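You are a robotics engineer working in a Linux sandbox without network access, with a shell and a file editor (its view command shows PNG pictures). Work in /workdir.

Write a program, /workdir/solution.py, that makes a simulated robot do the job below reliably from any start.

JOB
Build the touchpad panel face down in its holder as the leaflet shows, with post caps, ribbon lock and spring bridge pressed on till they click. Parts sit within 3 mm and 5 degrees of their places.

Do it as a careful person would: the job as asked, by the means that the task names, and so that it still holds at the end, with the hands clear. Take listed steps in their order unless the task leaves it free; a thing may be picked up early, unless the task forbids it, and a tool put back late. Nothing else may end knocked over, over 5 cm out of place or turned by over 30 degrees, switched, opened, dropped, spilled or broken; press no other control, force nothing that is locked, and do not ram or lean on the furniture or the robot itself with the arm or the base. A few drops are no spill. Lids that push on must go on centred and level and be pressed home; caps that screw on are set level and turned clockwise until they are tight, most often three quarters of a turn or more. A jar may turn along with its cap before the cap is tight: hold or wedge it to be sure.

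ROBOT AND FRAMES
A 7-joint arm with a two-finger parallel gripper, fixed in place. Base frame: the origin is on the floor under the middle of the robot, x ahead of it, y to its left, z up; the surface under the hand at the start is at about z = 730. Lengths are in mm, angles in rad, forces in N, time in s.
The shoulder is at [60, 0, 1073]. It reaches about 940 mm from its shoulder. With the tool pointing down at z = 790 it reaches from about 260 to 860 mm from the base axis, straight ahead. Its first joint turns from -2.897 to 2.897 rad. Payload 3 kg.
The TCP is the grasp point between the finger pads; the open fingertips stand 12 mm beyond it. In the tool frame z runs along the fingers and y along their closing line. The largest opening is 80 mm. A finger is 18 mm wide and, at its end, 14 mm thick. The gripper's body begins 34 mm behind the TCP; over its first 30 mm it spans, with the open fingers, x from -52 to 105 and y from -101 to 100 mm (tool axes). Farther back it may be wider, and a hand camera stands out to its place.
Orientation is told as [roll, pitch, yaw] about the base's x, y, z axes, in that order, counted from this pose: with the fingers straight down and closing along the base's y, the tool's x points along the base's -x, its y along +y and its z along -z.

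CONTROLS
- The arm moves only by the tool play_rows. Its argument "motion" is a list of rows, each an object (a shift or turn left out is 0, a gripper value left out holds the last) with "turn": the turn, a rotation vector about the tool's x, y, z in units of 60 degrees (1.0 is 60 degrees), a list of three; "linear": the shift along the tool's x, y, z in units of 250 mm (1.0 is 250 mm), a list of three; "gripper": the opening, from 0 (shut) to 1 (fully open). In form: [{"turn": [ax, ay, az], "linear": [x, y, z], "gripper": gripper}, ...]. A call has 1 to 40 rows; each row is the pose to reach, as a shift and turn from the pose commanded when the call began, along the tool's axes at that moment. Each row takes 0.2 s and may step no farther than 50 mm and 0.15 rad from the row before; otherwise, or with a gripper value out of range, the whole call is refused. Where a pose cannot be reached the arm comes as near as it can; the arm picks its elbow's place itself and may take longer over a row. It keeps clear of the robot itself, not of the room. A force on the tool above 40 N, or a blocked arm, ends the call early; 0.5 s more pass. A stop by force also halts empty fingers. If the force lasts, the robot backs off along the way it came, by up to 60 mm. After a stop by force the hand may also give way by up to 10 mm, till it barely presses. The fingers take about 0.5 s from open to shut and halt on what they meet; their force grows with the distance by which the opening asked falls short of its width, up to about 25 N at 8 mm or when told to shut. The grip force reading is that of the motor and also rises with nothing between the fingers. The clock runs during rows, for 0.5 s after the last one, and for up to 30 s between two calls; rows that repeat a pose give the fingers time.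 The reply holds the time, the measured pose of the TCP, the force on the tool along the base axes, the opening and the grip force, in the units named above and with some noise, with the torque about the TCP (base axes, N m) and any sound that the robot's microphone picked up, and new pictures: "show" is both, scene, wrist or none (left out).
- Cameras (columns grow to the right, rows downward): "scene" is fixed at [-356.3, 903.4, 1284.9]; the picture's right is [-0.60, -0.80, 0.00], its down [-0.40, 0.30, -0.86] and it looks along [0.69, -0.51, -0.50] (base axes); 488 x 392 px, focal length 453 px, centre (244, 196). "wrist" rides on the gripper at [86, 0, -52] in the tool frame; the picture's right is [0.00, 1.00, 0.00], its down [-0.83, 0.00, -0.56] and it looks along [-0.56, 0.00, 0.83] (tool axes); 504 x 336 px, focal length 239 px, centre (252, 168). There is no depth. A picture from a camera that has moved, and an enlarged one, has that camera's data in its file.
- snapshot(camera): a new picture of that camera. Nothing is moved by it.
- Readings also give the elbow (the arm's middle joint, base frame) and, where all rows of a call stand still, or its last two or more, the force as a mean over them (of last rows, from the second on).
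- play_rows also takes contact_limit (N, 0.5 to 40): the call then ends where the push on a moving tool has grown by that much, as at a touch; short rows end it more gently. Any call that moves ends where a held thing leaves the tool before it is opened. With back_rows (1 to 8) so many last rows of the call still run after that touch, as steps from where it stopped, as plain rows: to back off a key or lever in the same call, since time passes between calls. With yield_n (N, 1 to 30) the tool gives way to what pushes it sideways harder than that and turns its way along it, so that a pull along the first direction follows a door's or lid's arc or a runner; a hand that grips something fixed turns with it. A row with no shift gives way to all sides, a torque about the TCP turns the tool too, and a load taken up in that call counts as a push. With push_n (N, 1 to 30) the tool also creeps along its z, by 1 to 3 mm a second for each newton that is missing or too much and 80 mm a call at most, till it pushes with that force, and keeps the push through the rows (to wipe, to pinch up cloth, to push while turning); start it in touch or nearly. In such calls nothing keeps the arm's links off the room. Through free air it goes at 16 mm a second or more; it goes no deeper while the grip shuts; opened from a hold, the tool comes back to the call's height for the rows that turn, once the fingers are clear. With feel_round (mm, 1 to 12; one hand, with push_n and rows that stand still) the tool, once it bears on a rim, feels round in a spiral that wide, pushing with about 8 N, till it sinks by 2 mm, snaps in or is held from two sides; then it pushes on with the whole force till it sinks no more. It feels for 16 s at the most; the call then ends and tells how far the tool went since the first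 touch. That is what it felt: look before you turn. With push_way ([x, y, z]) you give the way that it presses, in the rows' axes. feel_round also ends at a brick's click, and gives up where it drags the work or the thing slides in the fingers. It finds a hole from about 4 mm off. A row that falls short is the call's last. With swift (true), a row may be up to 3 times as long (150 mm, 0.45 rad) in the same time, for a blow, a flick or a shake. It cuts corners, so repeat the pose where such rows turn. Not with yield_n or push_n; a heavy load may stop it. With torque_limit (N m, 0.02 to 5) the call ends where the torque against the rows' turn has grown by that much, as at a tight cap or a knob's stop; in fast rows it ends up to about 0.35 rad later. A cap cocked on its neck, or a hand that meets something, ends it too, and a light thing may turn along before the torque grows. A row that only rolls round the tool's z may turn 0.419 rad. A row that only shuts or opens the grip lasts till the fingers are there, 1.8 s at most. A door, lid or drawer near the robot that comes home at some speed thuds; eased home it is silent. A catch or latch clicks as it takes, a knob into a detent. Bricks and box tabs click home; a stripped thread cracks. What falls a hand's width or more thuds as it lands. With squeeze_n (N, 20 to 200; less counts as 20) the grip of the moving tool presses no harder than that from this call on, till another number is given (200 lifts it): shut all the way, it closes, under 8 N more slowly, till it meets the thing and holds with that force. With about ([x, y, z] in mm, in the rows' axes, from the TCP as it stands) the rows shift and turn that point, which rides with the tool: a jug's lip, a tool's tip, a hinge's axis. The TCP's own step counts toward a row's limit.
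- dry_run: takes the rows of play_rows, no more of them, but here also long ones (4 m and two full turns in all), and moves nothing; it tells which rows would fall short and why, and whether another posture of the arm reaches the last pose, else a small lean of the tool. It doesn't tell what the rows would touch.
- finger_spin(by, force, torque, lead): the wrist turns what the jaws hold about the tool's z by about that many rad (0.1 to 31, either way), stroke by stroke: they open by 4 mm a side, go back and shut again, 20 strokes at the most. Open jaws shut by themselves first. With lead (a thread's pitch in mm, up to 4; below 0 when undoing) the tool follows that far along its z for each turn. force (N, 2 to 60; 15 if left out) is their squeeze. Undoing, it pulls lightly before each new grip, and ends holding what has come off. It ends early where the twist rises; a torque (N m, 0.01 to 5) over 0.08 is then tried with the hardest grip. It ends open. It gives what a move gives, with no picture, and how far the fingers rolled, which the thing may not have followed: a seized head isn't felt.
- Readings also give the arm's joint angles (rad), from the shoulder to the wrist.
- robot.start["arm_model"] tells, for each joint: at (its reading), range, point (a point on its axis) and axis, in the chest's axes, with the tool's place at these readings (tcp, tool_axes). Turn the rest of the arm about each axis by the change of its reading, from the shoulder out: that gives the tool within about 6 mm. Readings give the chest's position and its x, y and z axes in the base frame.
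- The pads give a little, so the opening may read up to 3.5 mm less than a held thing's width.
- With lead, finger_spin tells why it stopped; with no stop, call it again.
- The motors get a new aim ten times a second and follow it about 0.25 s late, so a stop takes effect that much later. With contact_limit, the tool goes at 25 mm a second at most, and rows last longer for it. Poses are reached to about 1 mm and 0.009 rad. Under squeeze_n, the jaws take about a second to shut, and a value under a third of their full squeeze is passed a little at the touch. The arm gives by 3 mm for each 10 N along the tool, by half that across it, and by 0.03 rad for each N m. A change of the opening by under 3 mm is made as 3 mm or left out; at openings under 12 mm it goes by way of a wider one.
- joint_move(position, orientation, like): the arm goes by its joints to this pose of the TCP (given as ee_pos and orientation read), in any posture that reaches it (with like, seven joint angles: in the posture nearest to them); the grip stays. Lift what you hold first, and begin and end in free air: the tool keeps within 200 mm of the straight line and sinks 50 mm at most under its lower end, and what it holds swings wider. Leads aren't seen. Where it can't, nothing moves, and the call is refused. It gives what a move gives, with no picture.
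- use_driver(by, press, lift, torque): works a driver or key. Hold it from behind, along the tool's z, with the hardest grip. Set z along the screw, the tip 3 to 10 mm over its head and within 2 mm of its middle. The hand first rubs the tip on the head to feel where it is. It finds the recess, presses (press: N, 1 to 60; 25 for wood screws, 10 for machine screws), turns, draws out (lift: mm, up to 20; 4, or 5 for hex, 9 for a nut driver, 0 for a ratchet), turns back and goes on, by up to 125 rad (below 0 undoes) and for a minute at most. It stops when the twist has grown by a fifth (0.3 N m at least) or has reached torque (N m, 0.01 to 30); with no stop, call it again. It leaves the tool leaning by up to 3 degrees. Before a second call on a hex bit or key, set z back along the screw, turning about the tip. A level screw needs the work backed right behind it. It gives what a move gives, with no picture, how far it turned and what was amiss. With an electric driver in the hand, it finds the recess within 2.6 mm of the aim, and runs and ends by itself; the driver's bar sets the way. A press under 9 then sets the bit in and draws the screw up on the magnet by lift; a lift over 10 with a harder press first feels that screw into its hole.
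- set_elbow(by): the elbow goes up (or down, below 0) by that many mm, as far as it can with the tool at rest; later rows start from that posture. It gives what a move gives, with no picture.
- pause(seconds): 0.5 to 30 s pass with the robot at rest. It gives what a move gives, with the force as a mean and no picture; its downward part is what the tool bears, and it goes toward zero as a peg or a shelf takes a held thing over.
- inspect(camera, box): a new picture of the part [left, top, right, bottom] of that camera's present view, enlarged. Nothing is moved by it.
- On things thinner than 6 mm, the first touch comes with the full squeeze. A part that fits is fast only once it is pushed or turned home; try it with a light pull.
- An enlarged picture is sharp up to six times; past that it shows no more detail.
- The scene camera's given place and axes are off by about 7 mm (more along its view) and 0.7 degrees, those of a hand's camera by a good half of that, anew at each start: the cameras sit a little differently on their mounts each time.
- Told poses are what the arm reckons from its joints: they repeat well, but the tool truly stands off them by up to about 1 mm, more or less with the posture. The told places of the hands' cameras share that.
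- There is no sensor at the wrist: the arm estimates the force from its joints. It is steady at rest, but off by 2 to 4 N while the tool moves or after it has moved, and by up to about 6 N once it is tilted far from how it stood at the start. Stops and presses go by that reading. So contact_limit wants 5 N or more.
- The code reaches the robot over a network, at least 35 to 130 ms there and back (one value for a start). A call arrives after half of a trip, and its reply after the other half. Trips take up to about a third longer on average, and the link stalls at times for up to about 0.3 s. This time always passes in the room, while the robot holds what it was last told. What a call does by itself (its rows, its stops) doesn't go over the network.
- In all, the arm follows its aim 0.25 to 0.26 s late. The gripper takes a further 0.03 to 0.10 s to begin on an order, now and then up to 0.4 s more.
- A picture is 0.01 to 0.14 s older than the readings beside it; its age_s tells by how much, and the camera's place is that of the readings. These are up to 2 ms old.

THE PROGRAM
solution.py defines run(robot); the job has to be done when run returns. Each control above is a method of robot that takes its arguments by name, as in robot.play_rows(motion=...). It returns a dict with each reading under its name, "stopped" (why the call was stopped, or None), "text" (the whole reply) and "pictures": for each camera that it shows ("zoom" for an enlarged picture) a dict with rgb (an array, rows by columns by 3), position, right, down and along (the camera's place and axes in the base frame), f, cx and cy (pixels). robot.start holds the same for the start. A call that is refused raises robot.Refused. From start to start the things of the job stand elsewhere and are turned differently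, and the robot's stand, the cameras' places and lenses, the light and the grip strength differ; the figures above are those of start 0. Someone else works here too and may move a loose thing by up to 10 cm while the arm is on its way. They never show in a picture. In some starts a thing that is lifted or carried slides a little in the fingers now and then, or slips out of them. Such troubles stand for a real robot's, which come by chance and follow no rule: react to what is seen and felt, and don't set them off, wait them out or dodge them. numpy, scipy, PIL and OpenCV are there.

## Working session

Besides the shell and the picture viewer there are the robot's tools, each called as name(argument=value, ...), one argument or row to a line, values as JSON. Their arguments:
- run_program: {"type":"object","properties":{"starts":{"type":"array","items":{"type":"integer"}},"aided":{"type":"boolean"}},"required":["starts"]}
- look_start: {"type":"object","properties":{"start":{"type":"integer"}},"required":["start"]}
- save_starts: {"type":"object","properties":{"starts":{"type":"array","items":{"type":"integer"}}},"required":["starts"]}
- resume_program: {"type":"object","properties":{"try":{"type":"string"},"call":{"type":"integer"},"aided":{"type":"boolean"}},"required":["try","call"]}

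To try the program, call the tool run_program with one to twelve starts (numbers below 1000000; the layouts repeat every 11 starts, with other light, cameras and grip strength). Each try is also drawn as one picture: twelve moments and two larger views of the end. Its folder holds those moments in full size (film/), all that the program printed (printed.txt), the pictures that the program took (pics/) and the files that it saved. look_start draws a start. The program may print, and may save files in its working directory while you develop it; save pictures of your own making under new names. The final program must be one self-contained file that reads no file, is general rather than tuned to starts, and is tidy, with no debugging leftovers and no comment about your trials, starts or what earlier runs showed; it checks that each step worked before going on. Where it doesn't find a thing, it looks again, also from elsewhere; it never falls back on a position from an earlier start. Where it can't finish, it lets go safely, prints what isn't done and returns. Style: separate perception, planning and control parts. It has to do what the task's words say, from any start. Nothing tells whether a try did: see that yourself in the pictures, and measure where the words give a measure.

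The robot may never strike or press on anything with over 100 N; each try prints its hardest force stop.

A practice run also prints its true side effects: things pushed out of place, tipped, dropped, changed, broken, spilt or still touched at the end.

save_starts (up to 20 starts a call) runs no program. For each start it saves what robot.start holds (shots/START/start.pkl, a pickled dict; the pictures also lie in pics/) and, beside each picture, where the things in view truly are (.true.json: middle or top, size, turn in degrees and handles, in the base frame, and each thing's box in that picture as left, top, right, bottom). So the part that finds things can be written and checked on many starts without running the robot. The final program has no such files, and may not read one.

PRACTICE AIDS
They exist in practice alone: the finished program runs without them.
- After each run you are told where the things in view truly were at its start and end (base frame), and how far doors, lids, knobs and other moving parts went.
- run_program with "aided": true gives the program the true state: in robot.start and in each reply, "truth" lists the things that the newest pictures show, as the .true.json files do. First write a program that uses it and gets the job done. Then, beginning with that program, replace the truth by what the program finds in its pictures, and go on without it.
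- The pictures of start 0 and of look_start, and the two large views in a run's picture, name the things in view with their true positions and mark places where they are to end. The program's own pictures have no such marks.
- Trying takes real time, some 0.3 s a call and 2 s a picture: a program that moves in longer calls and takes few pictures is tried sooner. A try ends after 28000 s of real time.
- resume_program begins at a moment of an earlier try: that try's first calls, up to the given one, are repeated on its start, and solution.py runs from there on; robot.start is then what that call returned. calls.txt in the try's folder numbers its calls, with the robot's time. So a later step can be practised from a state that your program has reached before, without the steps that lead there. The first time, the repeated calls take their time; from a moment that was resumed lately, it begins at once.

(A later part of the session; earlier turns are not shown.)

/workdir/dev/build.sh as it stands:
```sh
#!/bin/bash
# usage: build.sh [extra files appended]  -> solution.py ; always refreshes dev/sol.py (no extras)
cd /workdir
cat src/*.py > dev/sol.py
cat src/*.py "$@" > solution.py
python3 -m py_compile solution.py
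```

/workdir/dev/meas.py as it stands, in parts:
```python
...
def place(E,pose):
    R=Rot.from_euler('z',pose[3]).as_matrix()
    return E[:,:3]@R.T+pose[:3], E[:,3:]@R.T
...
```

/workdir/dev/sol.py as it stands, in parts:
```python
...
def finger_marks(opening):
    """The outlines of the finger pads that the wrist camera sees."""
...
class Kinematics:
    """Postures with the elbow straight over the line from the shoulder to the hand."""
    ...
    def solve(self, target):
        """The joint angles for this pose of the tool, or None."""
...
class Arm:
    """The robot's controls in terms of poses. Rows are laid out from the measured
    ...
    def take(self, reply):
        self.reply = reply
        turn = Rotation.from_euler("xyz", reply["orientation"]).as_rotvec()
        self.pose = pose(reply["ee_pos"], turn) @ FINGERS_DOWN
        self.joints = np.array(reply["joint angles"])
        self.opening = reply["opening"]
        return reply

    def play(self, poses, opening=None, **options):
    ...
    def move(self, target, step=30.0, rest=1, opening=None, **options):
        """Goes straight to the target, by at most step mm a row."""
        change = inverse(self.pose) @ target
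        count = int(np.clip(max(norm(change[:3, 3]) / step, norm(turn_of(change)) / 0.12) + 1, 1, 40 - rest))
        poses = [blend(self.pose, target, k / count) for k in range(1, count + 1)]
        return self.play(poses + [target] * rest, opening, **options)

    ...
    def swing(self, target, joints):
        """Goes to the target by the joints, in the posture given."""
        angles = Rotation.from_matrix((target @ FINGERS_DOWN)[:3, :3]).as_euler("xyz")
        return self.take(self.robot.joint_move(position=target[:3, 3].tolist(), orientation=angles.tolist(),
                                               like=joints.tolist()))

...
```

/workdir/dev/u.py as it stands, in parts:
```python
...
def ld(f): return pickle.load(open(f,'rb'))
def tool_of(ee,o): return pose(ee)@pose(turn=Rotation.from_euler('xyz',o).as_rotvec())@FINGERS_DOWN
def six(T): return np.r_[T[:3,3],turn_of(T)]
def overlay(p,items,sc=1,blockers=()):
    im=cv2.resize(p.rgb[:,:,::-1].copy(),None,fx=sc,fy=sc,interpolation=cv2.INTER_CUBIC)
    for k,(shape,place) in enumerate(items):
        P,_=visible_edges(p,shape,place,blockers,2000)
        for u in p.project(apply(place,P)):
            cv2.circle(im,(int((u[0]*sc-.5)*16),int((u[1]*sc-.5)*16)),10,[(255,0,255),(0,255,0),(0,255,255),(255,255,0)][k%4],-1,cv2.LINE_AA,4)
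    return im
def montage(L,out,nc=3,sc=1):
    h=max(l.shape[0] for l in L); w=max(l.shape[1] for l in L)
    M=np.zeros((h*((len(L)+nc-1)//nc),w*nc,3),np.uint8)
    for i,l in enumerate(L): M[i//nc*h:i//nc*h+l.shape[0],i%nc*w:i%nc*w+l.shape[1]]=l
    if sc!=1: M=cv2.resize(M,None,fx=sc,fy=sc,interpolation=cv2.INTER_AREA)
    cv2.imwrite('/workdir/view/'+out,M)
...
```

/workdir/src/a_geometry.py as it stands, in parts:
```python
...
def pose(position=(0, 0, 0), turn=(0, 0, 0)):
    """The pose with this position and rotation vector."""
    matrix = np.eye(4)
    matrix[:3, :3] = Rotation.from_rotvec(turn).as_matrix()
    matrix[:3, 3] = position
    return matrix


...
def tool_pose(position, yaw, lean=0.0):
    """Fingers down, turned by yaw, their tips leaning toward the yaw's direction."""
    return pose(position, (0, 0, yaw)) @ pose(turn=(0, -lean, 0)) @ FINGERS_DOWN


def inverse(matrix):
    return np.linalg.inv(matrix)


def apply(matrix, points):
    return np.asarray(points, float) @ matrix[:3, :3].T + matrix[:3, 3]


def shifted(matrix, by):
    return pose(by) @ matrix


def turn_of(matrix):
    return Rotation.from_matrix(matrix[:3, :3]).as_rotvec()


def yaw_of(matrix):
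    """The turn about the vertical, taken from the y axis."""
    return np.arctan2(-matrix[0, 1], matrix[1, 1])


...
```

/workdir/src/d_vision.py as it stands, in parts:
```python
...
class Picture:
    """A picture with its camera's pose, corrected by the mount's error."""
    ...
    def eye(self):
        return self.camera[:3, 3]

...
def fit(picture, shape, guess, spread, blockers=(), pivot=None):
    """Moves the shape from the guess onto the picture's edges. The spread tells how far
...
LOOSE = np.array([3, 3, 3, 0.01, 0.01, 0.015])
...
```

```bash
cd /workdir; cut -c1-170 runs/011_start8/printed.txt | grep -v -E "lift t|there t|down t|hover t" | head -150
```

```text
mount [0.42, -2.47, -2.67, -0.0039, 0.0018, 0.0017] frame [653.53, 111.71, 736.35, -0.0, -0.0, -1.5723]
 view [0.18, 0.85, 0.08, -0.0001, 0.001, 0.0011] 0.87
 view [-0.75, 0.04, 0.03, 0.0005, -0.0008, 0.0] 0.69
 view [-0.21, -0.54, 0.15, 0.0002, 0.0009, -0.0007] 0.8
 view [0.87, -0.03, -0.19, 0.0003, 0.0016, 0.0006] 0.78
touchpad (-20, 0, 0)
  seen [0.67, -1.78, -0.21, -0.0006, -0.0009, -0.0036] 0.84 215
  err [-0.32, 0.1, 0.05, 0.002, -0.004, -0.002]
   shut t 26.8 z 758.2 F [-0.1, 1.3, -0.4] [-0.38, 1.37, -0.39] open 6.2 37.8 None []
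  hand [-0.37, 0.77, -1.13, -0.0022, 0.0174, -0.0011] 0.68 187
  frame [-0.94, 0.05, 0.29, 0.0001, -0.0004, -0.0004] 0.79 216
  hand [0.49, -0.01, -0.47, 0.0008, 0.0082, -0.0035] 0.76 184
  frame [-0.78, -0.05, -0.12, -0.0001, -0.0007, 0.0016] 0.82 141
  trim [0.38, -0.34, 0.9, -0.002, -0.0055, 0.0016]
   in t 38.2 z 767.2 F [1.1, 0.9, -1.6] None open 6.2 38.1 stopped in row 5: the force on the tool changed by as much as was asked; the commanded pose now lies on the row
  over seat [-0.98, -0.26, -4.67, -0.0011, -0.0085, -0.0003]
   open t 39.4 z 767.2 F [1.5, 1.8, -1.2] [1.33, 1.51, -1.23] open 15.2 0.1 None []
  placed [-1.63, 3.82, 2.55, 0.0087, 0.0014, 0.0] 0.79 214
display lens (-96, 0, 0)
  seen [1.61, -0.53, -0.04, 0.0001, 0.0, 0.0067] 0.54 102
  err [0.34, 0.62, -0.15, -0.007, -0.002, -0.0005]
   shut t 49.2 z 749.0 F [1.3, 0.7, -1.1] [1.1, 0.62, -1.07] open 25.1 37.9 None []
  hand [1.18, 0.98, 0.97, -0.0034, 0.009, 0.0013] 0.56 70
  frame [-0.94, -0.45, 0.09, 0.0001, 0.0001, -0.0023] 0.91 89
  hand [3.23, 0.86, 1.78, -0.0024, -0.0295, 0.0043] 0.73 49
  frame [-1.4, 0.06, 0.13, -0.0001, -0.0002, -0.0014] 1.0 52
  trim [0.28, -0.81, 0.2, -0.0006, -0.0014, -0.0056]
   in t 59.1 z 762.3 F [0.1, 1.6, -0.9] None open 0.0 29.0 stopped in row 4: the force on the tool changed by as much as was asked; the commanded pose now lies on the row
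  over seat [0.16, -0.71, -4.51, -0.0006, -0.0014, -0.0046]
   open t 60.3 z 762.2 F [-0.2, 1.5, -1.1] [-0.07, 1.47, -0.98] open 34.1 0.1 None []
  placed [-0.25, -1.14, -1.83, 0.0067, 0.0, 0.0037] 0.97 101
backing plate (-36, 0, 5)
  seen [0.56, -1.71, -0.33, 0.0, -0.0013, 0.0042] 0.9 253
  err [0.22, 0.77, 0.65, -0.005, -0.005, 0.0027]
   shut t 71.5 z 745.7 F [1.0, 1.1, -1.2] [0.58, 0.62, -1.3] open 27.6 38.1 None []
  hand [-1.27, 1.21, -0.04, 0.0057, -0.0052, 0.0129] 0.64 135
  frame [0.0, 0.0, 0.0, 0.0, 0.0, 0.0] 0.0 0
  hand [0.18, 0.44, 0.47, 0.0047, -0.0019, 0.0004] 0.74 132
  frame [0.0, 0.0, 0.0, 0.0, 0.0, 0.0] 0.0 0
  trim [0.62, -0.44, 0.2, -0.0016, -0.0021, 0.0019]
   in t 86.2 z 762.4 F [0.5, 0.4, -0.2] None open 27.6 38.5 stopped in row 23: the force on the tool changed by as much as was asked; the commanded pose now lies on the r
  over seat [-0.17, -0.28, -5.3, 0.0054, -0.0021, 0.0019]
   open t 87.3 z 762.1 F [0.6, 0.3, -0.9] [0.58, 0.38, -0.75] open 34.7 0.0 None []
  placed [-1.01, -0.33, 1.61, 0.0062, 0.0071, 0.0039] 0.49 235
grey spacer (-121, -43, 7)
  seen [-1.79, -1.69, -0.0, -0.0, -0.0002, -0.0] 0.8 112
  err [0.32, -0.3, -0.15, 0.0, 0.002, -0.0002]
   shut t 98.5 z 749.7 F [2.4, 1.3, -1.9] [2.23, 1.35, -1.7] open 11.2 37.8 None []
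  hand [-0.84, 1.92, 0.89, 0.0002, 0.0034, -0.0002] 0.81 73
  frame [-0.6, 0.28, 0.05, 0.0001, -0.0001, 0.001] 1.0 54
  hand [-0.12, 2.04, 0.28, 0.003, -0.004, -0.0001] 0.96 70
  frame [0.0, 0.0, 0.0, 0.0, 0.0, 0.0] 0.0 0
  trim [-0.3, 0.42, -0.1, 0.004, 0.0, 0.0027]
   in t 111.5 z 764.9 F [0.2, 1.7, -0.2] None open 11.2 37.6 stopped in row 21: the force on the tool changed by as much as was asked; the commanded pose now lies on the 
  over seat [0.18, -0.39, -2.2, 0.004, 0.0, 0.0027]
   open t 112.7 z 764.9 F [0.1, 1.9, -1.0] [0.12, 1.89, -0.78] open 20.1 0.0 None []
  placed [-1.22, 0.5, 1.1, 0.0027, 0.0007, 0.0] 0.78 112
grey spacer (-121, 43, 7)
  seen [2.09, 2.08, -0.01, 0.0001, 0.0001, -0.0] 0.84 112
  err [-0.25, 0.17, -0.35, -0.002, -0.0, 0.0006]
   shut t 122.8 z 749.7 F [0.7, 1.8, 0.2] [0.63, 1.7, 0.21] open 10.8 37.9 None []
  hand [-1.5, 1.69, -0.15, -0.0028, 0.0058, 0.0] 0.84 75
  frame [-1.27, 0.29, 0.04, -0.0, -0.0002, -0.0015] 1.0 42
  hand [-1.62, 1.23, -1.31, -0.0023, -0.0047, 0.0] 0.44 73
  frame [-1.54, 0.49, 0.06, 0.0001, 0.0001, -0.0001] 1.0 15
  trim [0.16, -0.11, -0.4, 0.004, -0.007, -0.0061]
   in t 133.6 z 788.8 F [0.0, 1.9, -0.5] None open 10.8 37.7 stopped in row 7: the force on the tool changed by as much as was asked; the commanded pose now lies on the r
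  over seat [-0.74, 0.24, -26.1, -0.0, -0.003, -0.0081]
   open t 134.8 z 788.8 F [0.0, 1.8, -1.0] [0.1, 1.84, -0.8] open 19.8 0.1 None []
  placed [-1.6, -1.03, 1.07, 0.0018, 0.0001, -0.0] 0.51 112
grey spacer (49, -43, 7)
  seen [-2.37, -0.85, 0.04, 0.0, -0.0001, -0.0] 0.93 112
  err [-0.81, -0.07, -0.45, 0.004, -0.0, -0.0036]
   shut t 144.7 z 749.1 F [1.6, 1.4, -1.1] [1.62, 1.35, -0.98] open 11.2 37.9 None []
  hand [-0.28, 2.09, 0.57, -0.0037, 0.0005, 0.0003] 0.83 71
  frame [-0.77, -0.12, -0.06, 0.0001, -0.0004, 0.0003] 0.9 136
  hand [-0.04, 2.01, 0.02, -0.001, 0.0006, 0.0005] 0.94 70
  frame [-1.34, 0.17, -0.05, 0.0001, -0.0001, 0.0006] 0.6 48
  trim [-0.41, -0.04, -0.35, 0.0046, 0.0002, 0.0094]
   in t 154.7 z 789.1 F [-0.2, 1.8, -0.4] None open 11.2 37.9 stopped in row 7: the force on the tool changed by as much as was asked; the commanded pose now lies on the 
  over seat [-0.81, -0.06, -27.05, 0.0006, 0.0021, 0.0023]
   open t 155.8 z 789.2 F [-0.2, 1.7, -0.8] [-0.21, 1.82, -0.77] open 20.1 0.0 None []
  placed [-0.21, 0.12, 1.16, 0.0001, 0.0049, 0.0] 0.83 112
grey spacer (49, 43, 7)
  seen [-2.93, -1.47, 0.02, 0.0, -0.0001, -0.0] 0.88 112
  err [0.57, 0.04, -0.55, -0.0, 0.002, 0.0065]
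   shut t 164.6 z 749.9 F [0.3, 1.5, -1.1] [0.41, 1.53, -1.1] open 10.8 38.3 None []
  hand [-0.51, 2.4, -0.24, -0.0028, 0.0093, -0.0003] 0.8 69
  frame [-0.92, -0.22, -0.14, 0.0, 0.0002, -0.0003] 0.72 122
  hand [-0.17, 0.49, 0.06, 0.0005, -0.0056, -0.0001] 0.37 70
  frame [-0.0, -0.15, -0.01, -0.0, 0.0, -0.0001] 1.0 17
  trim [-0.06, -0.69, 0.05, 0.0001, 0.001, 0.0037]
   in t 175.0 z 788.8 F [-0.8, 1.6, -1.1] None open 10.8 38.2 stopped in row 7: the force on the tool changed by as much as was asked; the commanded pose now lies on the 
  over seat [-0.1, -0.29, -26.05, 0.0001, 0.001, 0.0037]
   open t 176.2 z 788.7 F [-0.7, 1.6, -1.8] [-0.68, 1.54, -1.68] open 19.8 0.0 None []
  placed [0.18, 2.57, 1.71, -0.001, 0.0026, 0.0] 0.62 112
circuit board (-36, 0, 23)
  seen [-2.76, -1.05, -0.13, -0.0003, 0.0007, 0.0027] 0.66 309
  err [-0.02, -0.18, 0.55, 0.002, 0.002, -0.0045]
   shut t 185.7 z 750.8 F [0.6, 0.8, -2.1] [0.59, 0.25, -1.71] open 31.6 37.8 None []
  hand [-0.46, 0.49, -0.63, 0.0015, -0.0003, -0.0009] 0.55 249
  frame [-0.15, 0.35, 0.13, 0.0003, -0.0004, 0.0011] 0.96 47
  hand [0.46, 0.28, 0.01, -0.0034, -0.0147, 0.0003] 0.57 258
  frame [-1.96, -0.03, -0.11, 0.0001, 0.0004, -0.0004] 0.96 47
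  trim [0.61, 0.03, -0.01, -0.0019, -0.001, -0.0017]
   in t 196.4 z 783.2 F [0.4, 1.7, -1.3] None open 31.6 38.9 stopped in row 11: the force on the tool changed by as much as was asked; the commanded pose now lies on the 
  over seat [-0.62, -0.09, -4.03, 0.0121, -0.003, 0.0004]
   open t 197.6 z 783.3 F [0.7, 2.3, -1.5] [0.68, 2.19, -1.65] open 39.7 0.0 None []
  placed [-0.78, 1.0, 2.21, -0.0026, 0.0039, 0.001] 0.36 296
post cap (-121, -43, 24.6)
  seen [-2.7, -0.67, -0.1, 0.0002, -0.0, 0.0] 0.93 74
  err [-0.25, -0.29, -0.05, 0.002, -0.002, 0.002]
   shut t 207.3 z 744.9 F [1.0, 2.1, -1.8] [0.94, 2.16, -1.84] open 12.7 38.0 None []
  hand [-1.29, 2.3, 0.88, -0.0087, 0.0017, 0.0001] 0.9 41
  frame [-1.47, 2.49, 0.17, -0.0003, -0.0001, 0.001] 1.0 31
  hand [0.04, 1.63, 0.49, -0.0002, 0.0048, 0.0001] 0.58 43
  frame [-1.49, 1.56, 0.12, -0.0002, 0.0002, -0.0025] 1.0 15
  trim [-0.04, -0.09, 0.1, 0.002, -0.001, 0.0075]
   in t 219.3 z 779.3 F [-1.1, 0.3, 0.0] None open 12.4 38.0 stopped in row 10: the force on the tool changed by as much as was asked; the commanded pose now lies on the 
  over seat [0.05, 0.0, -3.8, -0.004, 0.005, -0.0015]
   push12 t 221.5 z 779.1 F [-6.0, -1.8, 12.2] [-5.77, -1.66, 11.97] open 12.4 37.6 None []
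  over seat [-0.25, -0.1, -3.6, -0.004, 0.002, -0.0015]
   push22 t 223.7 z 777.9 F [-10.4, -3.8, 21.3] [-10.0, -3.5, 20.67] open 12.4 38.3 None []
  over seat [-0.15, -0.6, -2.4, -0.004, 0.002, 0.0005]
   push30 t 225.9 z 777.8 F [-14.8, -6.3, 30.2] [-14.73, -6.23, 29.79] open 12.4 38.1 None []
  over seat [-0.25, -0.59, -2.3, -0.004, 0.002, 0.0005]
   ease t 227.5 z 777.8 F [-9.7, -4.1, 17.5] None open 12.4 38.3 None []
   open t 229.3 z 777.8 F [-0.3, 0.9, -1.2] [-0.35, 0.81, -1.28] open 22.3 0.0 None []
  placed [-1.6, 0.99, 1.39, -0.0002, 0.0012, 0.0] 0.87 70
post cap (-121, 43, 24.6)
  seen [-2.2, -1.62, -0.08, 0.0003, 0.0, 0.0] 0.95 74
  err [-0.33, 0.17, -0.45, -0.007, -0.0, 0.0012]
   shut t 241.1 z 745.3 F [-0.5, 1.9, -1.9] [-0.39, 1.85, -1.76] open 12.4 37.9 None []
  hand [-1.98, 2.82, 0.44, -0.003, 0.0005, 0.0001] 0.8 41
  frame [-1.57, 0.0, 0.02, -0.0, 0.0, -0.0004] 1.0 18
  hand [-1.04, 1.29, -0.7, -0.0, -0.0056, 0.0001] 0.47 38
  frame [0.0, 0.0, 0.0, 0.0, 0.0, 0.0] 0.0 0
  trim [0.44, 0.48, 0.2, -0.002, -0.002, 0.0023]
   in t 251.5 z 784.6 F [1.3, 0.5, -0.3] None open 12.4 38.0 stopped in row 7: the force on the tool changed by as much as was asked; the commanded pose now lies on the r
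  over seat [-0.86, 0.24, -8.7, 0.0, -0.002, 0.0023]
   push12 t 253.7 z 784.7 F [0.2, 0.0, 10.8] [-0.7, -0.25, 11.02] open 12.4 38.2 None []
  over seat [-1.56, 0.85, -8.79, -0.002, -0.005, 0.0023]
   push22 t 255.8 z 784.6 F [-1.2, -1.1, 22.6] [-1.74, -0.55, 20.75] open 12.4 37.8 None []
  over seat [-2.76, 1.45, -8.69, -0.003, -0.011, 0.0032]
   push30 t 258.0 z 781.2 F [6.4, 1.2, 25.4] [0.92, 0.08, 27.02] open 12.7 38.1 None []
  over seat [-6.56, 1.74, -5.29, -0.005, -0.019, 0.0022]
   ease t 259.6 z 781.2 F [7.2, 2.0, 16.6] None open 12.4 37.7 None []
   open t 261.2 z 781.3 F [1.4, 0.9, -1.3] [1.38, 0.82, -1.05] open 22.6 0.1 None []
  placed [-2.6, -0.26, 0.03, -0.0008, -0.001, 0.0] 0.23 70
post cap (49, -43, 24.6)
```

View /workdir/runs/011_start8/film.png

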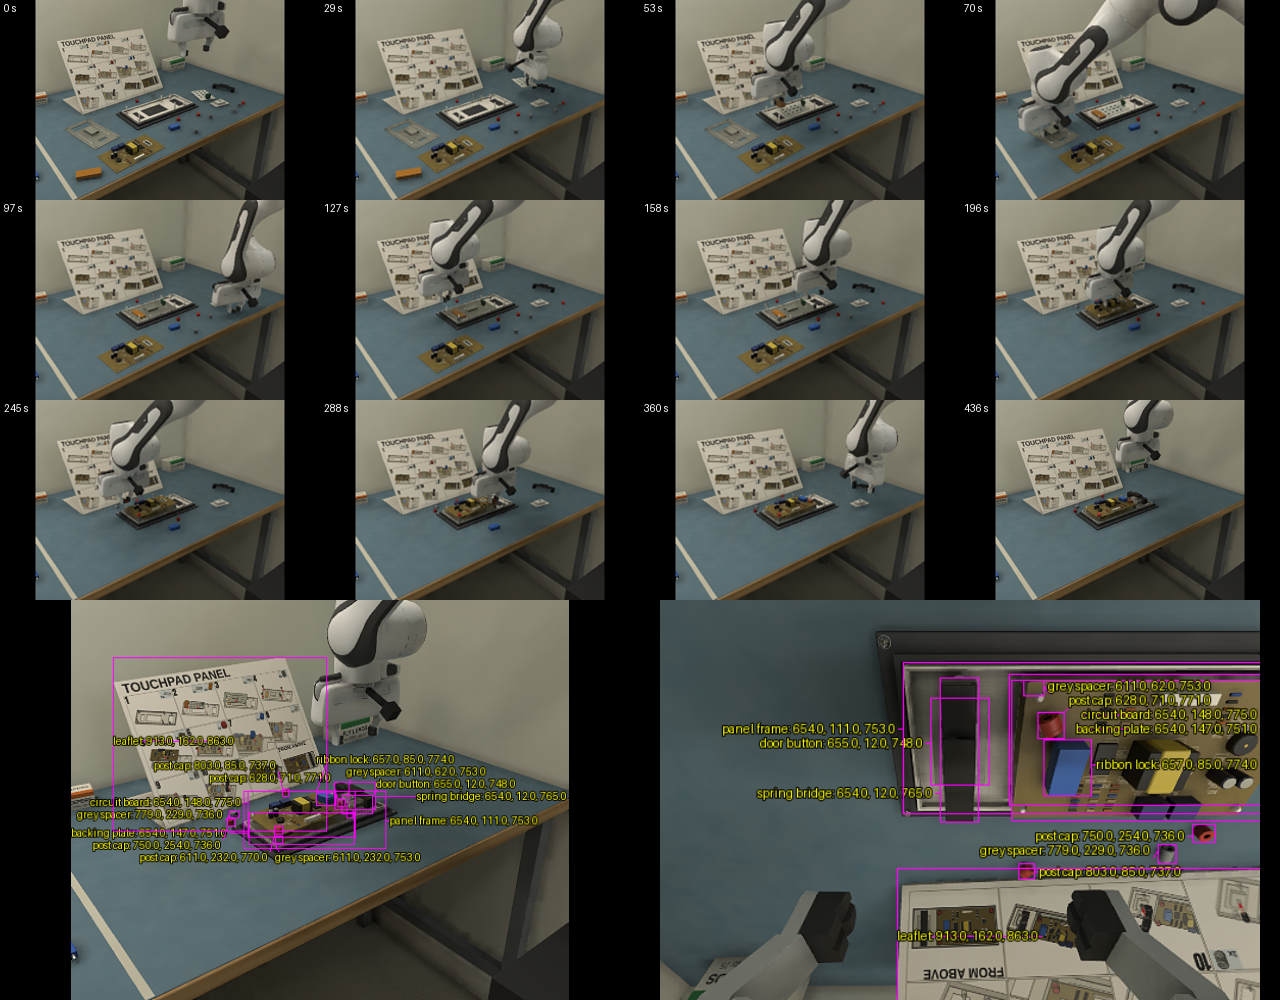

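```bash
cd /workdir/dev; cat >> u.py <<'EOF'
def pic(run,i,mount=None):
    d=ld(glob.glob(f'/workdir/runs/{run}*/d/%03d.pkl'%i)[0]); p=Picture(d['pic'],d['mount'] if mount is None else mount,d['tool'],d['opening']); p.d=d; return p
def pics(run,tag='',mount=None):
    n=len(glob.glob(f'/workdir/runs/{run}*/d/*.pkl')); o=[]
    for i in range(n):
        d=ld(glob.glob(f'/workdir/runs/{run}*/d/%03d.pkl'%i)[0])
        if tag in d['tag']: p=pic(run,i,mount); p.i=i; o.append(p)
    return o
EOF
cat > g3.py <<'EOF'
from u import *
P=pics('011','cal'); L=[]
m=pose([0.42,-2.47,-2.67],[-0.0039,0.0018,0.0017])
par0=ld('par8.pkl'); h=[par0[f'h{i}'] for i in range(6)]; m0=pose(h[:3],h[3:])
for mm in (np.eye(4),m,m0):
  for p in P[3:5]:
    p.camera=p.told@mm
    s=fit(p,finger_marks(p.opening),p.tool,LOOSE*[.7,.7,.7,.5,.5,.5]); print(p.opening,six(inverse(p.tool)@s.pose),s.support,s.count)
    L.append(overlay(p,[(finger_marks(p.opening),s.pose)]))
montage(L,'a.png',2)
EOF
python3 g3.py
```

```text
80.0 [-3.401 -0.693  1.189  0.002 -0.    -0.002] 0.8392857142857143 56
24.8 [-3.136 -0.65   1.078  0.002  0.     0.001] 0.8392857142857143 56
80.0 [-0.083 -0.137  0.039  0.    -0.     0.   ] 0.8392857142857143 56
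24.8 [ 0.17  -0.132 -0.068  0.001  0.     0.002] 0.8571428571428571 56
80.0 [ 0.109 -1.2    0.058 -0.    -0.     0.001] 0.8571428571428571 56
24.8 [ 0.362 -1.256 -0.056 -0.     0.     0.003] 0.8571428571428571 56
```

View /workdir/view/a.png

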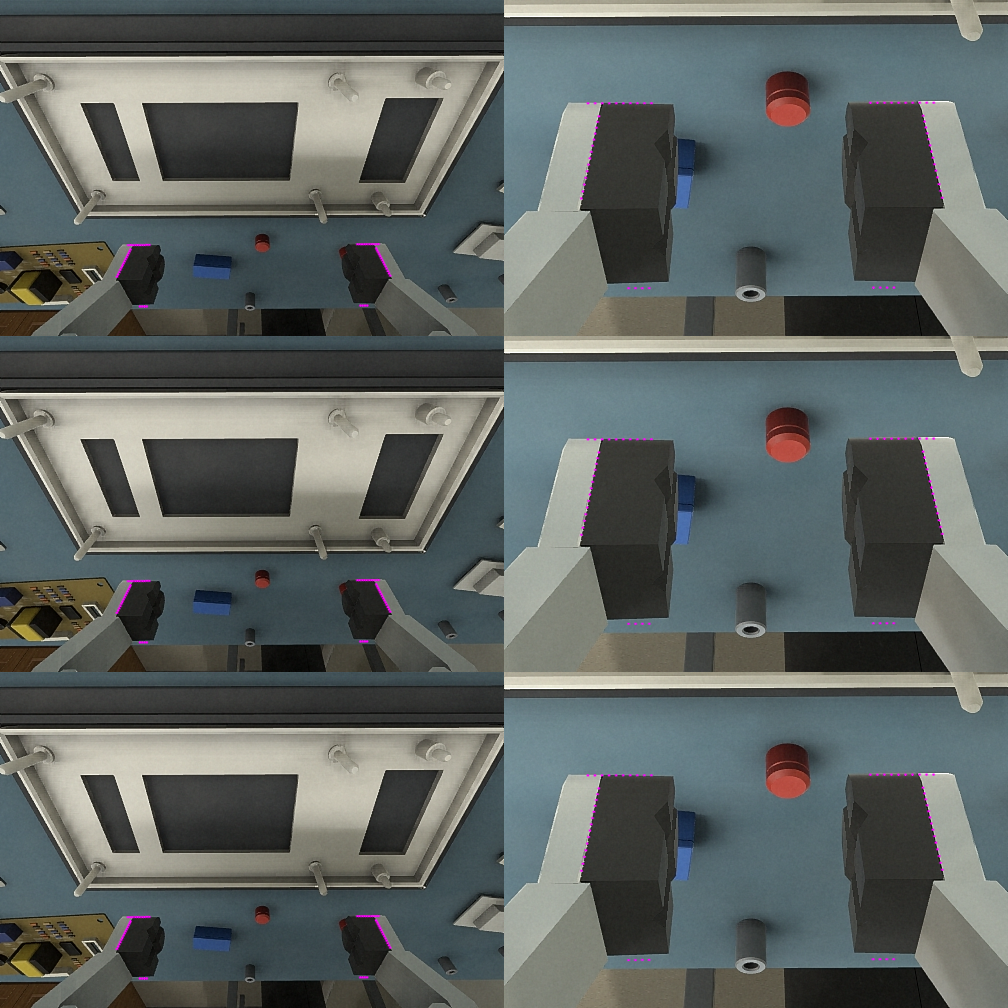

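```bash
cd /workdir/dev; cat > g3.py <<'EOF'
from u import *
par0=ld('par8.pkl'); h=[par0[f'h{i}'] for i in range(6)]; m0=pose(h[:3],h[3:])
for p in pics('011','',m0)[:48]:
    s=fit(p,finger_marks(p.opening),p.tool,[1,1.5,1,.001,.001,.001]); print(p.i,p.d['tag'],p.opening,six(inverse(p.tool)@s.pose)[:3],round(s.support,2),s.count, six(inverse(p.tool)@p.told), p.d['q'][6])
for n in('fing0','fing14','fing30'):
    d=ld(f'/workdir/runs/007_start8/{n}.pkl'); p=Picture(d['pic'],m0,tool_of(d['ee'],d['o']),float(n[4:]))
    s=fit(p,finger_marks(p.opening),p.tool,[1,1.5,1,.001,.001,.001]); print(n,six(inverse(p.tool)@s.pose)[:3],round(s.support,2),s.count, six(inverse(p.tool)@p.told))
EOF
python3 g3.py
```

```text
0 cal 80.0 [ 1.71  -0.264  0.206] 0.82 56 [ 87.904  -0.453 -51.723  -0.47   -0.465   1.522] 1.798
1 cal 80.0 [ 0.415  1.435 -0.064] 0.95 56 [ 86.699   1.323 -51.876  -0.469  -0.468   1.521] 0.192
2 cal 80.0 [-1.218  0.109 -0.215] 0.88 56 [ 85.048   0.202 -51.885  -0.468  -0.471   1.52 ] -1.428
3 cal 80.0 [ 0.105 -1.22   0.063] 0.84 56 [ 86.199  -1.144 -51.696  -0.467  -0.468   1.522] -2.946
4 cal 24.8 [ 0.351 -1.246 -0.077] 0.86 56 [ 86.093  -1.317 -51.867  -0.466  -0.466   1.521] -2.944
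5 touchpad table 80.0 [ 1.552 -0.646  0.462] 0.89 56 [ 87.728  -0.733 -52.025  -0.467  -0.467   1.52 ] 1.658
6 touchpad hand 6.2 [ 1.21   1.491 -0.969] 0.84 56 [ 86.442   1.444 -52.104  -0.469  -0.467   1.521] 0.143
7 touchpad hand 6.2 [ 1.292  1.23  -0.693] 0.84 56 [ 86.525   1.272 -51.767  -0.468  -0.469   1.521] 0.154
8 touchpad placed 60.1 [ 0.566  1.537 -0.184] 0.86 56 [ 86.642   1.365 -51.718  -0.47   -0.468   1.52 ] 0.154
9 display lens table 80.0 [-0.919  0.629 -0.001] 0.8 56 [ 85.296   0.678 -51.801  -0.468  -0.469   1.521] -0.278
10 display lens hand 25.1 [ 0.801  1.539 -0.262] 0.86 56 [ 86.906   1.688 -51.716  -0.468  -0.471   1.521] 0.325
11 display lens hand 0.0 [-0.85   0.689  1.119] 0.75 56 [ 86.584   1.563 -51.833  -0.468  -0.469   1.521] 0.33
12 display lens placed 60.1 [0.598 1.496 0.049] 0.93 56 [ 86.912   1.3   -51.715  -0.469  -0.468   1.52 ] 0.321
13 backing plate table 80.0 [0.473 1.532 0.064] 0.88 56 [ 86.85    1.316 -51.916  -0.47   -0.469   1.52 ] 0.415
14 backing plate hand 27.6 [-0.774  0.297 -0.236] 0.84 56 [ 85.007   0.355 -51.599  -0.468  -0.469   1.521] -1.304
15 backing plate hand 27.6 [-0.544  0.28  -0.186] 0.82 56 [ 85.198   0.278 -51.541  -0.466  -0.469   1.519] -1.326
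16 backing plate placed 59.5 [-1.292  0.468 -0.564] 0.84 56 [ 84.714   0.491 -52.199  -0.467  -0.469   1.52 ] -1.325
17 grey spacer table 79.7 [-0. -0.  0.] 0.0 0 [ 87.072   1.18  -51.626  -0.469  -0.469   1.519] -0.002
18 grey spacer hand 11.2 [ 0.989  1.218 -0.352] 0.9 58 [ 86.449   1.18  -51.442  -0.471  -0.469   1.521] 0.419
19 grey spacer hand 11.2 [ 1.73   1.364 -1.07 ] 0.86 58 [ 86.788   1.35  -52.045  -0.469  -0.468   1.521] 0.414
20 grey spacer placed 60.5 [ 0.233  1.234 -0.064] 0.88 56 [ 86.641   1.303 -52.     -0.468  -0.47    1.522] 0.407
21 grey spacer table 80.0 [ 0. -0.  0.] 0.0 0 [ 87.603   1.314 -51.703  -0.472  -0.467   1.523] -0.005
22 grey spacer hand 10.8 [ 1.622  0.473 -0.34 ] 0.91 56 [ 87.353   0.481 -51.711  -0.47   -0.469   1.521] 0.354
23 grey spacer hand 10.8 [ 1.041  1.537 -0.323] 0.86 56 [ 86.456   1.495 -51.509  -0.469  -0.469   1.52 ] 0.353
24 grey spacer placed 59.8 [ 0.428  1.264 -0.087] 0.86 56 [ 86.606   1.29  -51.819  -0.468  -0.469   1.521] 0.351
25 grey spacer table 79.7 [0. 0. 0.] 0.0 0 [ 86.13    1.207 -51.947  -0.468  -0.467   1.52 ] 0.016
26 grey spacer hand 11.2 [ 1.328  1.396 -0.623] 0.88 58 [ 86.697   1.308 -51.714  -0.47   -0.468   1.521] 0.122
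27 grey spacer hand 11.2 [ 1.539  1.329 -1.243] 0.84 58 [ 86.548   1.303 -52.21   -0.469  -0.467   1.523] 0.108
28 grey spacer placed 60.5 [ 0.322  1.298 -0.024] 0.86 56 [ 86.704   1.341 -51.834  -0.469  -0.47    1.521] 0.124
29 grey spacer table 80.0 [0. 0. 0.] 0.0 0 [ 86.525   1.562 -51.7    -0.469  -0.468   1.521] -0.016
30 grey spacer hand 10.8 [ 1.217  1.362 -0.269] 0.86 56 [ 86.93    1.359 -51.653  -0.469  -0.469   1.521] 0.11
31 grey spacer hand 10.8 [ 1.413  1.422 -0.486] 0.96 56 [ 86.912   1.44  -51.753  -0.47   -0.469   1.522] 0.101
32 grey spacer placed 59.8 [ 0.384  1.194 -0.477] 0.86 56 [ 86.613   1.241 -52.054  -0.469  -0.47    1.521] 0.103
33 circuit board table 79.7 [ 0.294  1.392 -0.016] 0.8 56 [ 86.4     1.261 -51.925  -0.469  -0.466   1.521] 0.63
34 circuit board hand 31.6 [ 0.631  1.472 -0.148] 1.0 56 [ 86.556   1.445 -51.968  -0.469  -0.469   1.521] 0.229
35 circuit board hand 31.9 [0.564 1.374 0.276] 0.96 56 [ 86.935   1.245 -51.674  -0.47   -0.469   1.52 ] 0.225
36 circuit board placed 59.8 [0.474 1.648 0.059] 0.86 56 [ 86.732   1.603 -51.624  -0.47   -0.469   1.521] 0.23
37 post cap table 79.7 [0. 0. 0.] 0.0 0 [ 86.577   1.626 -52.25   -0.468  -0.467   1.52 ] 0.012
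38 post cap hand 12.7 [ 0.562  1.56  -0.254] 0.83 58 [ 86.645   1.57  -52.039  -0.468  -0.469   1.521] 0.412
39 post cap hand 12.7 [0.815 1.646 0.018] 0.86 58 [ 86.607   1.63  -51.624  -0.468  -0.468   1.521] 0.407
40 post cap placed 60.5 [0.249 1.469 0.416] 0.95 56 [ 86.546   1.384 -51.611  -0.468  -0.468   1.52 ] 0.417
41 post cap table 80.0 [0. 0. 0.] 0.0 0 [ 87.336   1.241 -51.803  -0.469  -0.468   1.52 ] -0.009
42 post cap hand 12.4 [ 1.092  1.57  -0.37 ] 0.88 56 [ 86.802   1.484 -51.861  -0.469  -0.468   1.521] 0.349
43 post cap hand 12.4 [-0.376  1.152  0.992] 0.75 56 [ 86.914   1.421 -51.549  -0.471  -0.469   1.521] 0.351
44 post cap placed 59.5 [ 0.517  1.297 -0.128] 0.86 56 [ 86.64    1.222 -51.791  -0.47   -0.468   1.521] 0.351
45 post cap table 79.4 [ 0. -0.  0.] 0.0 0 [ 86.331   1.113 -51.724  -0.47   -0.469   1.521] 0.01
46 post cap hand 13.0 [ 1.117  1.129 -0.158] 0.86 56 [ 87.044   0.95  -51.811  -0.469  -0.467   1.52 ] 0.106
47 post cap hand 13.0 [ 1.26   1.444 -0.491] 0.93 56 [ 86.804   1.393 -51.781  -0.468  -0.468   1.52 ] 0.112
fing0 [-1.844  1.767  1.224] 0.75 56 [ 85.509   1.04  -51.596  -0.467  -0.471   1.52 ]
fing14 [-0.051  0.965 -0.44 ] 0.88 56 [ 85.416   1.077 -51.596  -0.467  -0.471   1.52 ]
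fing30 [-0.315  0.935 -0.119] 0.91 56 [ 85.509   1.04  -51.596  -0.467  -0.471   1.52 ]
```

```bash
cd /workdir/dev; cat > g3.py <<'EOF'
from u import *
def d_(raw,T): 
    p=Picture(raw,np.eye(4),T,80); return p.eye-apply(T,[86,0,-52]), turn_of(inverse(T)@p.told)
for p in pics('011')[::5]:
    print(p.i,p.tool[:3,3],round(yaw_of(p.tool),2),*d_(p.d['pic'],p.tool))
for s in (11,12,13,19):
    S=ld(f'/workdir/runs/009_start{s}/survey.pkl'); print(s)
    for v in S['views']: print('  ',v['tool'][:3,3],round(yaw_of(v['tool']),2),*d_(v['pic'],v['tool']))
print(p.d['pic']['position'],p.d['pic']['right'])
EOF
python3 g3.py
```

```text
0 [654.7 145.1 830.9] -1.57 [-0.458  1.904 -0.271] [-0.47  -0.465  1.522]
5 [ 604.  -125.2  823. ] -1.9 [-0.132  1.872  0.028] [-0.467 -0.467  1.52 ]
10 [653.4 207.3 804.9] -0.0 [-0.904  1.692 -0.271] [-0.468 -0.471  1.521]
15 [653.4 146.5 789.9] 1.58 [-0.288  0.801 -0.455] [-0.466 -0.469  1.519]
20 [610.1 232.5 808. ] -0.0 [-0.637  1.305  0.005] [-0.468 -0.47   1.522]
25 [438.4 112.4 814.5] 0.29 [-0.465  1.121 -0.055] [-0.468 -0.467  1.52 ]
30 [696.1  63.4 806.1] -0.01 [-0.915  1.371 -0.344] [-0.469 -0.469  1.521]
35 [655.1 148.  798.7] -0.0 [-0.927  1.25  -0.327] [-0.47  -0.469  1.52 ]
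40 [610.7 233.2 813.6] -0.0 [-0.539  1.385 -0.396] [-0.468 -0.468  1.52 ]
45 [544.9 100.5 810.4] 0.21 [-0.552  1.022 -0.272] [-0.47  -0.469  1.521]
50 [696.8  62.3 801.5] 0.0 [-0.801  1.166 -0.4  ] [-0.469 -0.469  1.519]
55 [655.2  84.3 789.6] 0.01 [-0.687  1.684 -0.464] [-0.469 -0.47   1.521]
60 [650.6  12.3 803.7] -0.01 [-0.784  1.1   -0.118] [-0.469 -0.468  1.52 ]
65 [ 637.7 -268.3  820.7] 0.33 [-0.65   1.473 -0.172] [-0.47  -0.469  1.52 ]
11
   [ 73.9 399.5 990.9] 1.54 [-1.348  1.674 -5.542] [-0.468 -0.468  1.519]
   [327.9 297.2 989.7] 0.84 [ 0.204  0.903 -5.341] [-0.468 -0.469  1.518]
   [456.1  55.5 988.8] 0.14 [ 0.897 -0.357 -5.121] [-0.469 -0.468  1.521]
   [679.6  34.4 959. ] 0.05 [ 1.81  -0.763 -4.8  ] [-0.468 -0.468  1.519]
   [577.4 336.5 962.8] 0.58 [ 1.388  1.104 -4.999] [-0.468 -0.468  1.52 ]
   [340.9 551.  960.2] 1.1 [ 0.223  1.823 -4.871] [-0.469 -0.468  1.52 ]
   [ 27.7 618.6 958.7] 1.62 [-1.324  2.202 -4.499] [-0.468 -0.469  1.519]
12
   [ 73.1 399.4 989.5] 1.54 [-0.109 -1.538  0.063] [-0.469 -0.469  1.519]
   [328.3 297.  989.6] 0.84 [-0.562 -1.205 -0.325] [-0.469 -0.467  1.52 ]
   [456.   55.3 989.7] 0.14 [-0.496 -1.211 -0.121] [-0.469 -0.467  1.518]
   [678.6  33.4 958.2] 0.05 [-0.376 -0.762 -0.129] [-0.468 -0.468  1.519]
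   [579.8 337.5 961.1] 0.58 [-0.413 -1.201 -0.3  ] [-0.468 -0.468  1.52 ]
   [342.2 552.2 960.8] 1.1 [-0.316 -1.409 -0.171] [-0.469 -0.469  1.519]
   [ 27.2 619.6 957.3] 1.62 [-0.176 -1.601  0.001] [-0.469 -0.469  1.519]
13
   [316.1 306.5 989.9] 0.87 [ 0.442  0.955 -0.079] [-0.467 -0.468  1.52 ]
   [455.5  69.6 989.3] 0.18 [ 0.002  0.585 -0.041] [-0.469 -0.468  1.521]
   [ 406.2 -200.1  991.1] -0.52 [-0.134  1.076 -0.083] [-0.468 -0.468  1.52 ]
   [ 510.1 -297.3  971.4] -0.59 [ 0.159  0.827 -0.25 ] [-0.468 -0.467  1.52 ]
   [676.7 -53.6 960.7] -0.09 [-0.018  1.354 -0.227] [-0.468 -0.469  1.52 ]
   [621.4 260.9 959.9] 0.44 [ 0.206  0.968 -0.158] [-0.468 -0.469  1.519]
   [414.5 507.3 960.5] 0.97 [ 0.137  0.865 -0.243] [-0.47  -0.469  1.521]
19
   [317.2 306.1 989.8] 0.87 [-0.7    0.705 -0.121] [-0.468 -0.466  1.52 ]
   [453.6  68.5 989.9] 0.17 [-0.586  1.015 -0.1  ] [-0.468 -0.467  1.521]
   [ 406.  -198.9  990.5] -0.52 [-0.684  1.058 -0.079] [-0.465 -0.467  1.522]
   [ 560.9 -350.3  961.3] -0.62 [-0.345  1.005 -0.156] [-0.466 -0.467  1.521]
   [676.7 -52.8 962.3] -0.09 [-0.894  0.89  -0.199] [-0.466 -0.467  1.522]
   [621.7 261.6 959.4] 0.44 [-0.56   0.809 -0.158] [-0.467 -0.467  1.522]
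   [415.1 508.  960.5] 0.96 [-0.45   0.374 -0.372] [-0.468 -0.467  1.522]
[ 555.7 -294.4  872.7] [-0.322  0.947 -0.002]
```

```bash
cd /workdir
cat > dev/x_exp.py <<'EOF'

def run(robot):
    np.set_printoptions(precision=2,suppress=True,linewidth=160)
    arm=Arm(robot); K=Kinematics(robot.start)
    r=robot.snapshot(camera='wrist'); print(list(r.keys()), r['text'][:300])
    rng=np.random.default_rng(0)
    def err(T): 
        e=inverse(T)@arm.pose; return np.r_[e[:3,3],turn_of(e)*1000]
    for P,y in (((650,110,830),0.),((450,400,830),2.4)):
        T=tool_pose(P,y)
        for trial in range(3):
            A=shifted(T,[*rng.normal(0,60,2),20])@pose(turn=[0,0,rng.normal(0,.4)]); arm.swing(A,K.solve(A)); arm.swing(T,K.solve(T))
            print('swing',err(T)); arm.take(robot.pause(seconds=0.5)); print('pause',err(T))
            G=T
            if trial==2:
                poses=[T@pose(a*np.array([1.5,1.5,1.]),a*np.array([.012,.012,.02])) for k in range(20) for a in [(1-k/20)*(1 if k%4<2 else -1)]]+[T,T]
                base=arm.pose; arm.pose=T; arm.play(poses); print('dither',err(T))
            for k in range(6):
                G=shifted(G,[0,0,-2.5]); arm.move(G,step=1.3,rest=1 if trial else 0); print('  step',err(G),arm.reply['wrist_force'])
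    for k in range(4): arm.take(robot.pause(seconds=0.5)); print('pause',err(G))
EOF
dev/build.sh dev/x_exp.py
```

```text
(no output)
```

run_program(
  starts=[8],
  aided=true,
)

```text
start 8: the program ran to its end; ended at 81 s after 61 calls; force stops 0; side effects: none; picture: runs/012_start8/film.png
truly, at the start (base frame, mm): display lens middle [462.0, 498.0, 737.0], turned 158.0 degrees; touchpad middle [648.0, -140.0, 745.0], turned 161.0 degrees; backing plate middle [663.0, 397.0, 736.0], turned -170.0 degrees; circuit board middle [483.0, 345.0, 742.0], turned -86.0 degrees; grey spacer middle [455.0, -117.0, 738.0], turned -112.0 degrees; grey spacer middle [476.0, -177.0, 738.0], turned -133.0 degrees; grey spacer middle [439.0, 113.0, 738.0], turned 57.0 degrees; grey spacer middle [482.0, -6.0, 738.0], turned 120.0 degrees; door button middle [543.0, -130.0, 742.0], turned 170.0 degrees; button spring middle [777.0, 45.0, 738.0], turned -52.0 degrees; post cap middle [525.0, 15.0, 736.0], turned 66.0 degrees; post cap middle [483.0, -211.0, 736.0], turned 89.0 degrees; post cap middle [545.0, 101.0, 736.0], turned -120.0 degrees; post cap middle [776.0, 133.0, 736.0], turned -79.0 degrees; ribbon lock middle [508.0, 152.0, 737.0], turned 172.0 degrees; spring bridge middle [638.0, -268.0, 743.0], turned -71.0 degrees
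truly, at the end (base frame, mm): display lens middle [462.0, 498.0, 737.0], turned 158.0 degrees; touchpad middle [648.0, -140.0, 745.0], turned 161.0 degrees; backing plate middle [663.0, 397.0, 736.0], turned -170.0 degrees; circuit board middle [483.0, 345.0, 742.0], turned -86.0 degrees; grey spacer middle [455.0, -117.0, 738.0], turned -112.0 degrees; grey spacer middle [476.0, -177.0, 738.0], turned -133.0 degrees; grey spacer middle [439.0, 113.0, 738.0], turned 57.0 degrees; grey spacer middle [482.0, -6.0, 738.0], turned 120.0 degrees; door button middle [543.0, -130.0, 742.0], turned 170.0 degrees; post cap middle [525.0, 15.0, 736.0], turned 66.0 degrees; post cap middle [483.0, -211.0, 736.0], turned 89.0 degrees; post cap middle [545.0, 101.0, 736.0], turned -120.0 degrees; ribbon lock middle [508.0, 152.0, 737.0], turned 172.0 degrees; spring bridge middle [638.0, -268.0, 743.0], turned -71.0 degrees; blue plug middle [543.0, 613.0, 736.0], turned -90.0 degrees; panel frame middle [654.0, 110.0, 753.0], turned -90.0 degrees
.1, 1.2, -1.0]
swing [-0.4  0.2 -0.3  0.   0.  -3. ]
pause [-0.2  0.2 -0.3 -1.   0.  -2. ]
  step [ 0.3 -0.7  0.2 -2.   0.   0. ] [0.2, 0.2, -1.5]
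  step [ 0.3  0.5 -0.3  0.   0.   0. ] [0.3, 0.0, -1.2]
  step [-0.4  0.1  0.3 -2.   0.   0. ] [0.1, 0.1, -1.0]
  step [-0.4  0.2  0.  -2.   0.   0. ] [0.5, 0.6, -0.5]
  step [0.8 0.  0.1 7.  0.  0. ] [1.1, 0.3, -0.6]
  step [-0.9  0.2  0.1  7.   0.   0. ] [1.0, 0.2, -0.8]
swing [ 0.4   0.   -0.2  -0.01 -7.   -2.  ]
pause [ 0.   0.2 -0.1  2.  -3.  -3. ]
dither [-0.5 -0.1  0.1  2.   4.   2. ]
  step [-0.2  -0.1   0.   -5.   -2.    1.99] [0.1, 0.6, -1.5]
  step [ 0.5   0.3   0.1   1.01  3.   -7.  ] [0.5, 1.0, -0.9]
  step [ 0.1  -0.3   0.1   2.01 -9.    3.01] [0.3, 1.3, -1.6]
  step [-0.1  -0.1  -0.1   2.99  3.01  4.  ] [0.0, 1.9, -1.4]
  step [ 0.   -0.2  -0.1  -3.    0.01 -7.  ] [0.0, 1.3, -1.3]
  step [ 0.9  0.7  0.2 -3.  -2.   2. ] [0.1, 0.8, -0.7]
swing [ 0.09 -0.49 -0.6  -5.    4.   -1.99]
pause [-0.14 -0.15 -0.7  -2.    3.   -2.  ]
  step [ 0.01 -0.14  0.8   5.   -7.   -0.98] [-0.4, 0.9, -1.4]
  step [-0.07 -0.07 -0.6  -3.    4.   -0.99] [-1.0, 1.2, -1.8]
  step [-0.07 -0.07  0.7  -3.    4.   -0.99] [-0.6, 1.7, -1.6]
  step [ 0.03  0.92 -0.4   5.02 -4.98  8.01] [0.9, 0.8, -2.0]
  step [-0.14 -0.15  0.5  -4.    4.   -1.99] [1.6, 1.3, -1.4]
  step [ 0.78 -0.04 -0.3   3.   -4.   -1.99] [1.3, 0.4, -1.0]
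swing [ 0.5  -0.19 -0.1  -0.    2.    4.  ]
pause [ 0.22 -0.06 -0.3   2.    3.    2.  ]
  step [ 0.15 -0.14  0.1   0.   -5.    2.  ] [0.7, 0.1, -1.1]
  step [-0.22  0.2   0.2   2.01  2.99 -7.  ] [1.2, 0.3, -0.9]
  step [-0.09  0.35  0.1  -7.    2.99  2.01] [0.6, 0.5, -0.5]
  step [-0.36  0.2  -0.1   2.   -5.    2.  ] [0.7, 0.0, -0.6]
  step [ 0.09 -0.35 -0.1   2.    3.    2.  ] [0.6, 0.8, -0.5]
  step [ 0.09 -0.49 -0.2   2.    3.    2.  ] [1.1, 0.7, -0.7]
swing [-0.34 -0.23  0.4   2.    0.   -0.  ]
pause [ 0.08 -0.21  0.    3.    0.    0.  ]
dither [-0.28 -0.15 -0.1   0.    0.    0.  ]
  step [ 0.71  0.03 -0.1   0.    0.   -2.  ] [0.6, 1.4, -1.4]
  step [-0.51  0.33  0.2   0.    0.    0.  ] [0.5, 1.3, -1.2]
  step [0.56 0.17 0.   0.   0.   0.  ] [0.8, 1.2, -1.0]
  step [-0.65  0.18 -0.1   0.    0.    0.  ] [1.1, 0.9, -0.7]
  step [-0.19 -0.5   0.    0.    0.    0.  ] [1.1, 0.6, -1.1]
  step [ 0.42  0.02 -0.1   0.    0.    0.  ] [0.4, 1.3, -0.8]
pause [0.35 0.09 0.   0.   0.   0.  ]
pause [ 0.35  0.09 -0.1   0.    0.    0.  ]
pause [ 0.35  0.09 -0.1   0.    0.    0.  ]
pause [ 0.35  0.09 -0.1   0.    0.    0.  ]
```

```bash
cd /workdir; head -22 runs/012*/printed.txt
```

```text
['stopped', 'text', 'taken', 'truth', 'pictures'] taken
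swing [-0.2  0.5 -0.3  0.  -2.   2. ]
pause [-0.3  0.3 -0.3  0.  -2.   4. ]
  step [ 0.5 -0.7 -0.2 -0.  -2.  -5. ] [0.7, -0.2, -0.7]
  step [-0.2  0.3  0.7  0.   0.   4. ] [-0.2, 0.1, -0.6]
  step [ 0.    0.6   0.2  -3.99  3.01 -3.99] [-0.2, 0.4, -1.0]
  step [-0.4  -0.6  -0.7  -3.99  3.01 -3.99] [0.0, 1.1, -0.6]
  step [0.   0.7  0.2  9.   0.02 5.  ] [0.8, 1.6, -0.2]
  step [ 0.3  -0.5   0.    2.01 -4.99  5.  ] [1.1, 1.2, -1.0]
swing [-0.4  0.2 -0.3  0.   0.  -3. ]
pause [-0.2  0.2 -0.3 -1.   0.  -2. ]
  step [ 0.3 -0.7  0.2 -2.   0.   0. ] [0.2, 0.2, -1.5]
  step [ 0.3  0.5 -0.3  0.   0.   0. ] [0.3, 0.0, -1.2]
  step [-0.4  0.1  0.3 -2.   0.   0. ] [0.1, 0.1, -1.0]
  step [-0.4  0.2  0.  -2.   0.   0. ] [0.5, 0.6, -0.5]
  step [0.8 0.  0.1 7.  0.  0. ] [1.1, 0.3, -0.6]
  step [-0.9  0.2  0.1  7.   0.   0. ] [1.0, 0.2, -0.8]
swing [ 0.4   0.   -0.2  -0.01 -7.   -2.  ]
pause [ 0.   0.2 -0.1  2.  -3.  -3. ]
dither [-0.5 -0.1  0.1  2.   4.   2. ]
  step [-0.2  -0.1   0.   -5.   -2.    1.99] [0.1, 0.6, -1.5]
  step [ 0.5   0.3   0.1   1.01  3.   -7.  ] [0.5, 1.0, -0.9]
```

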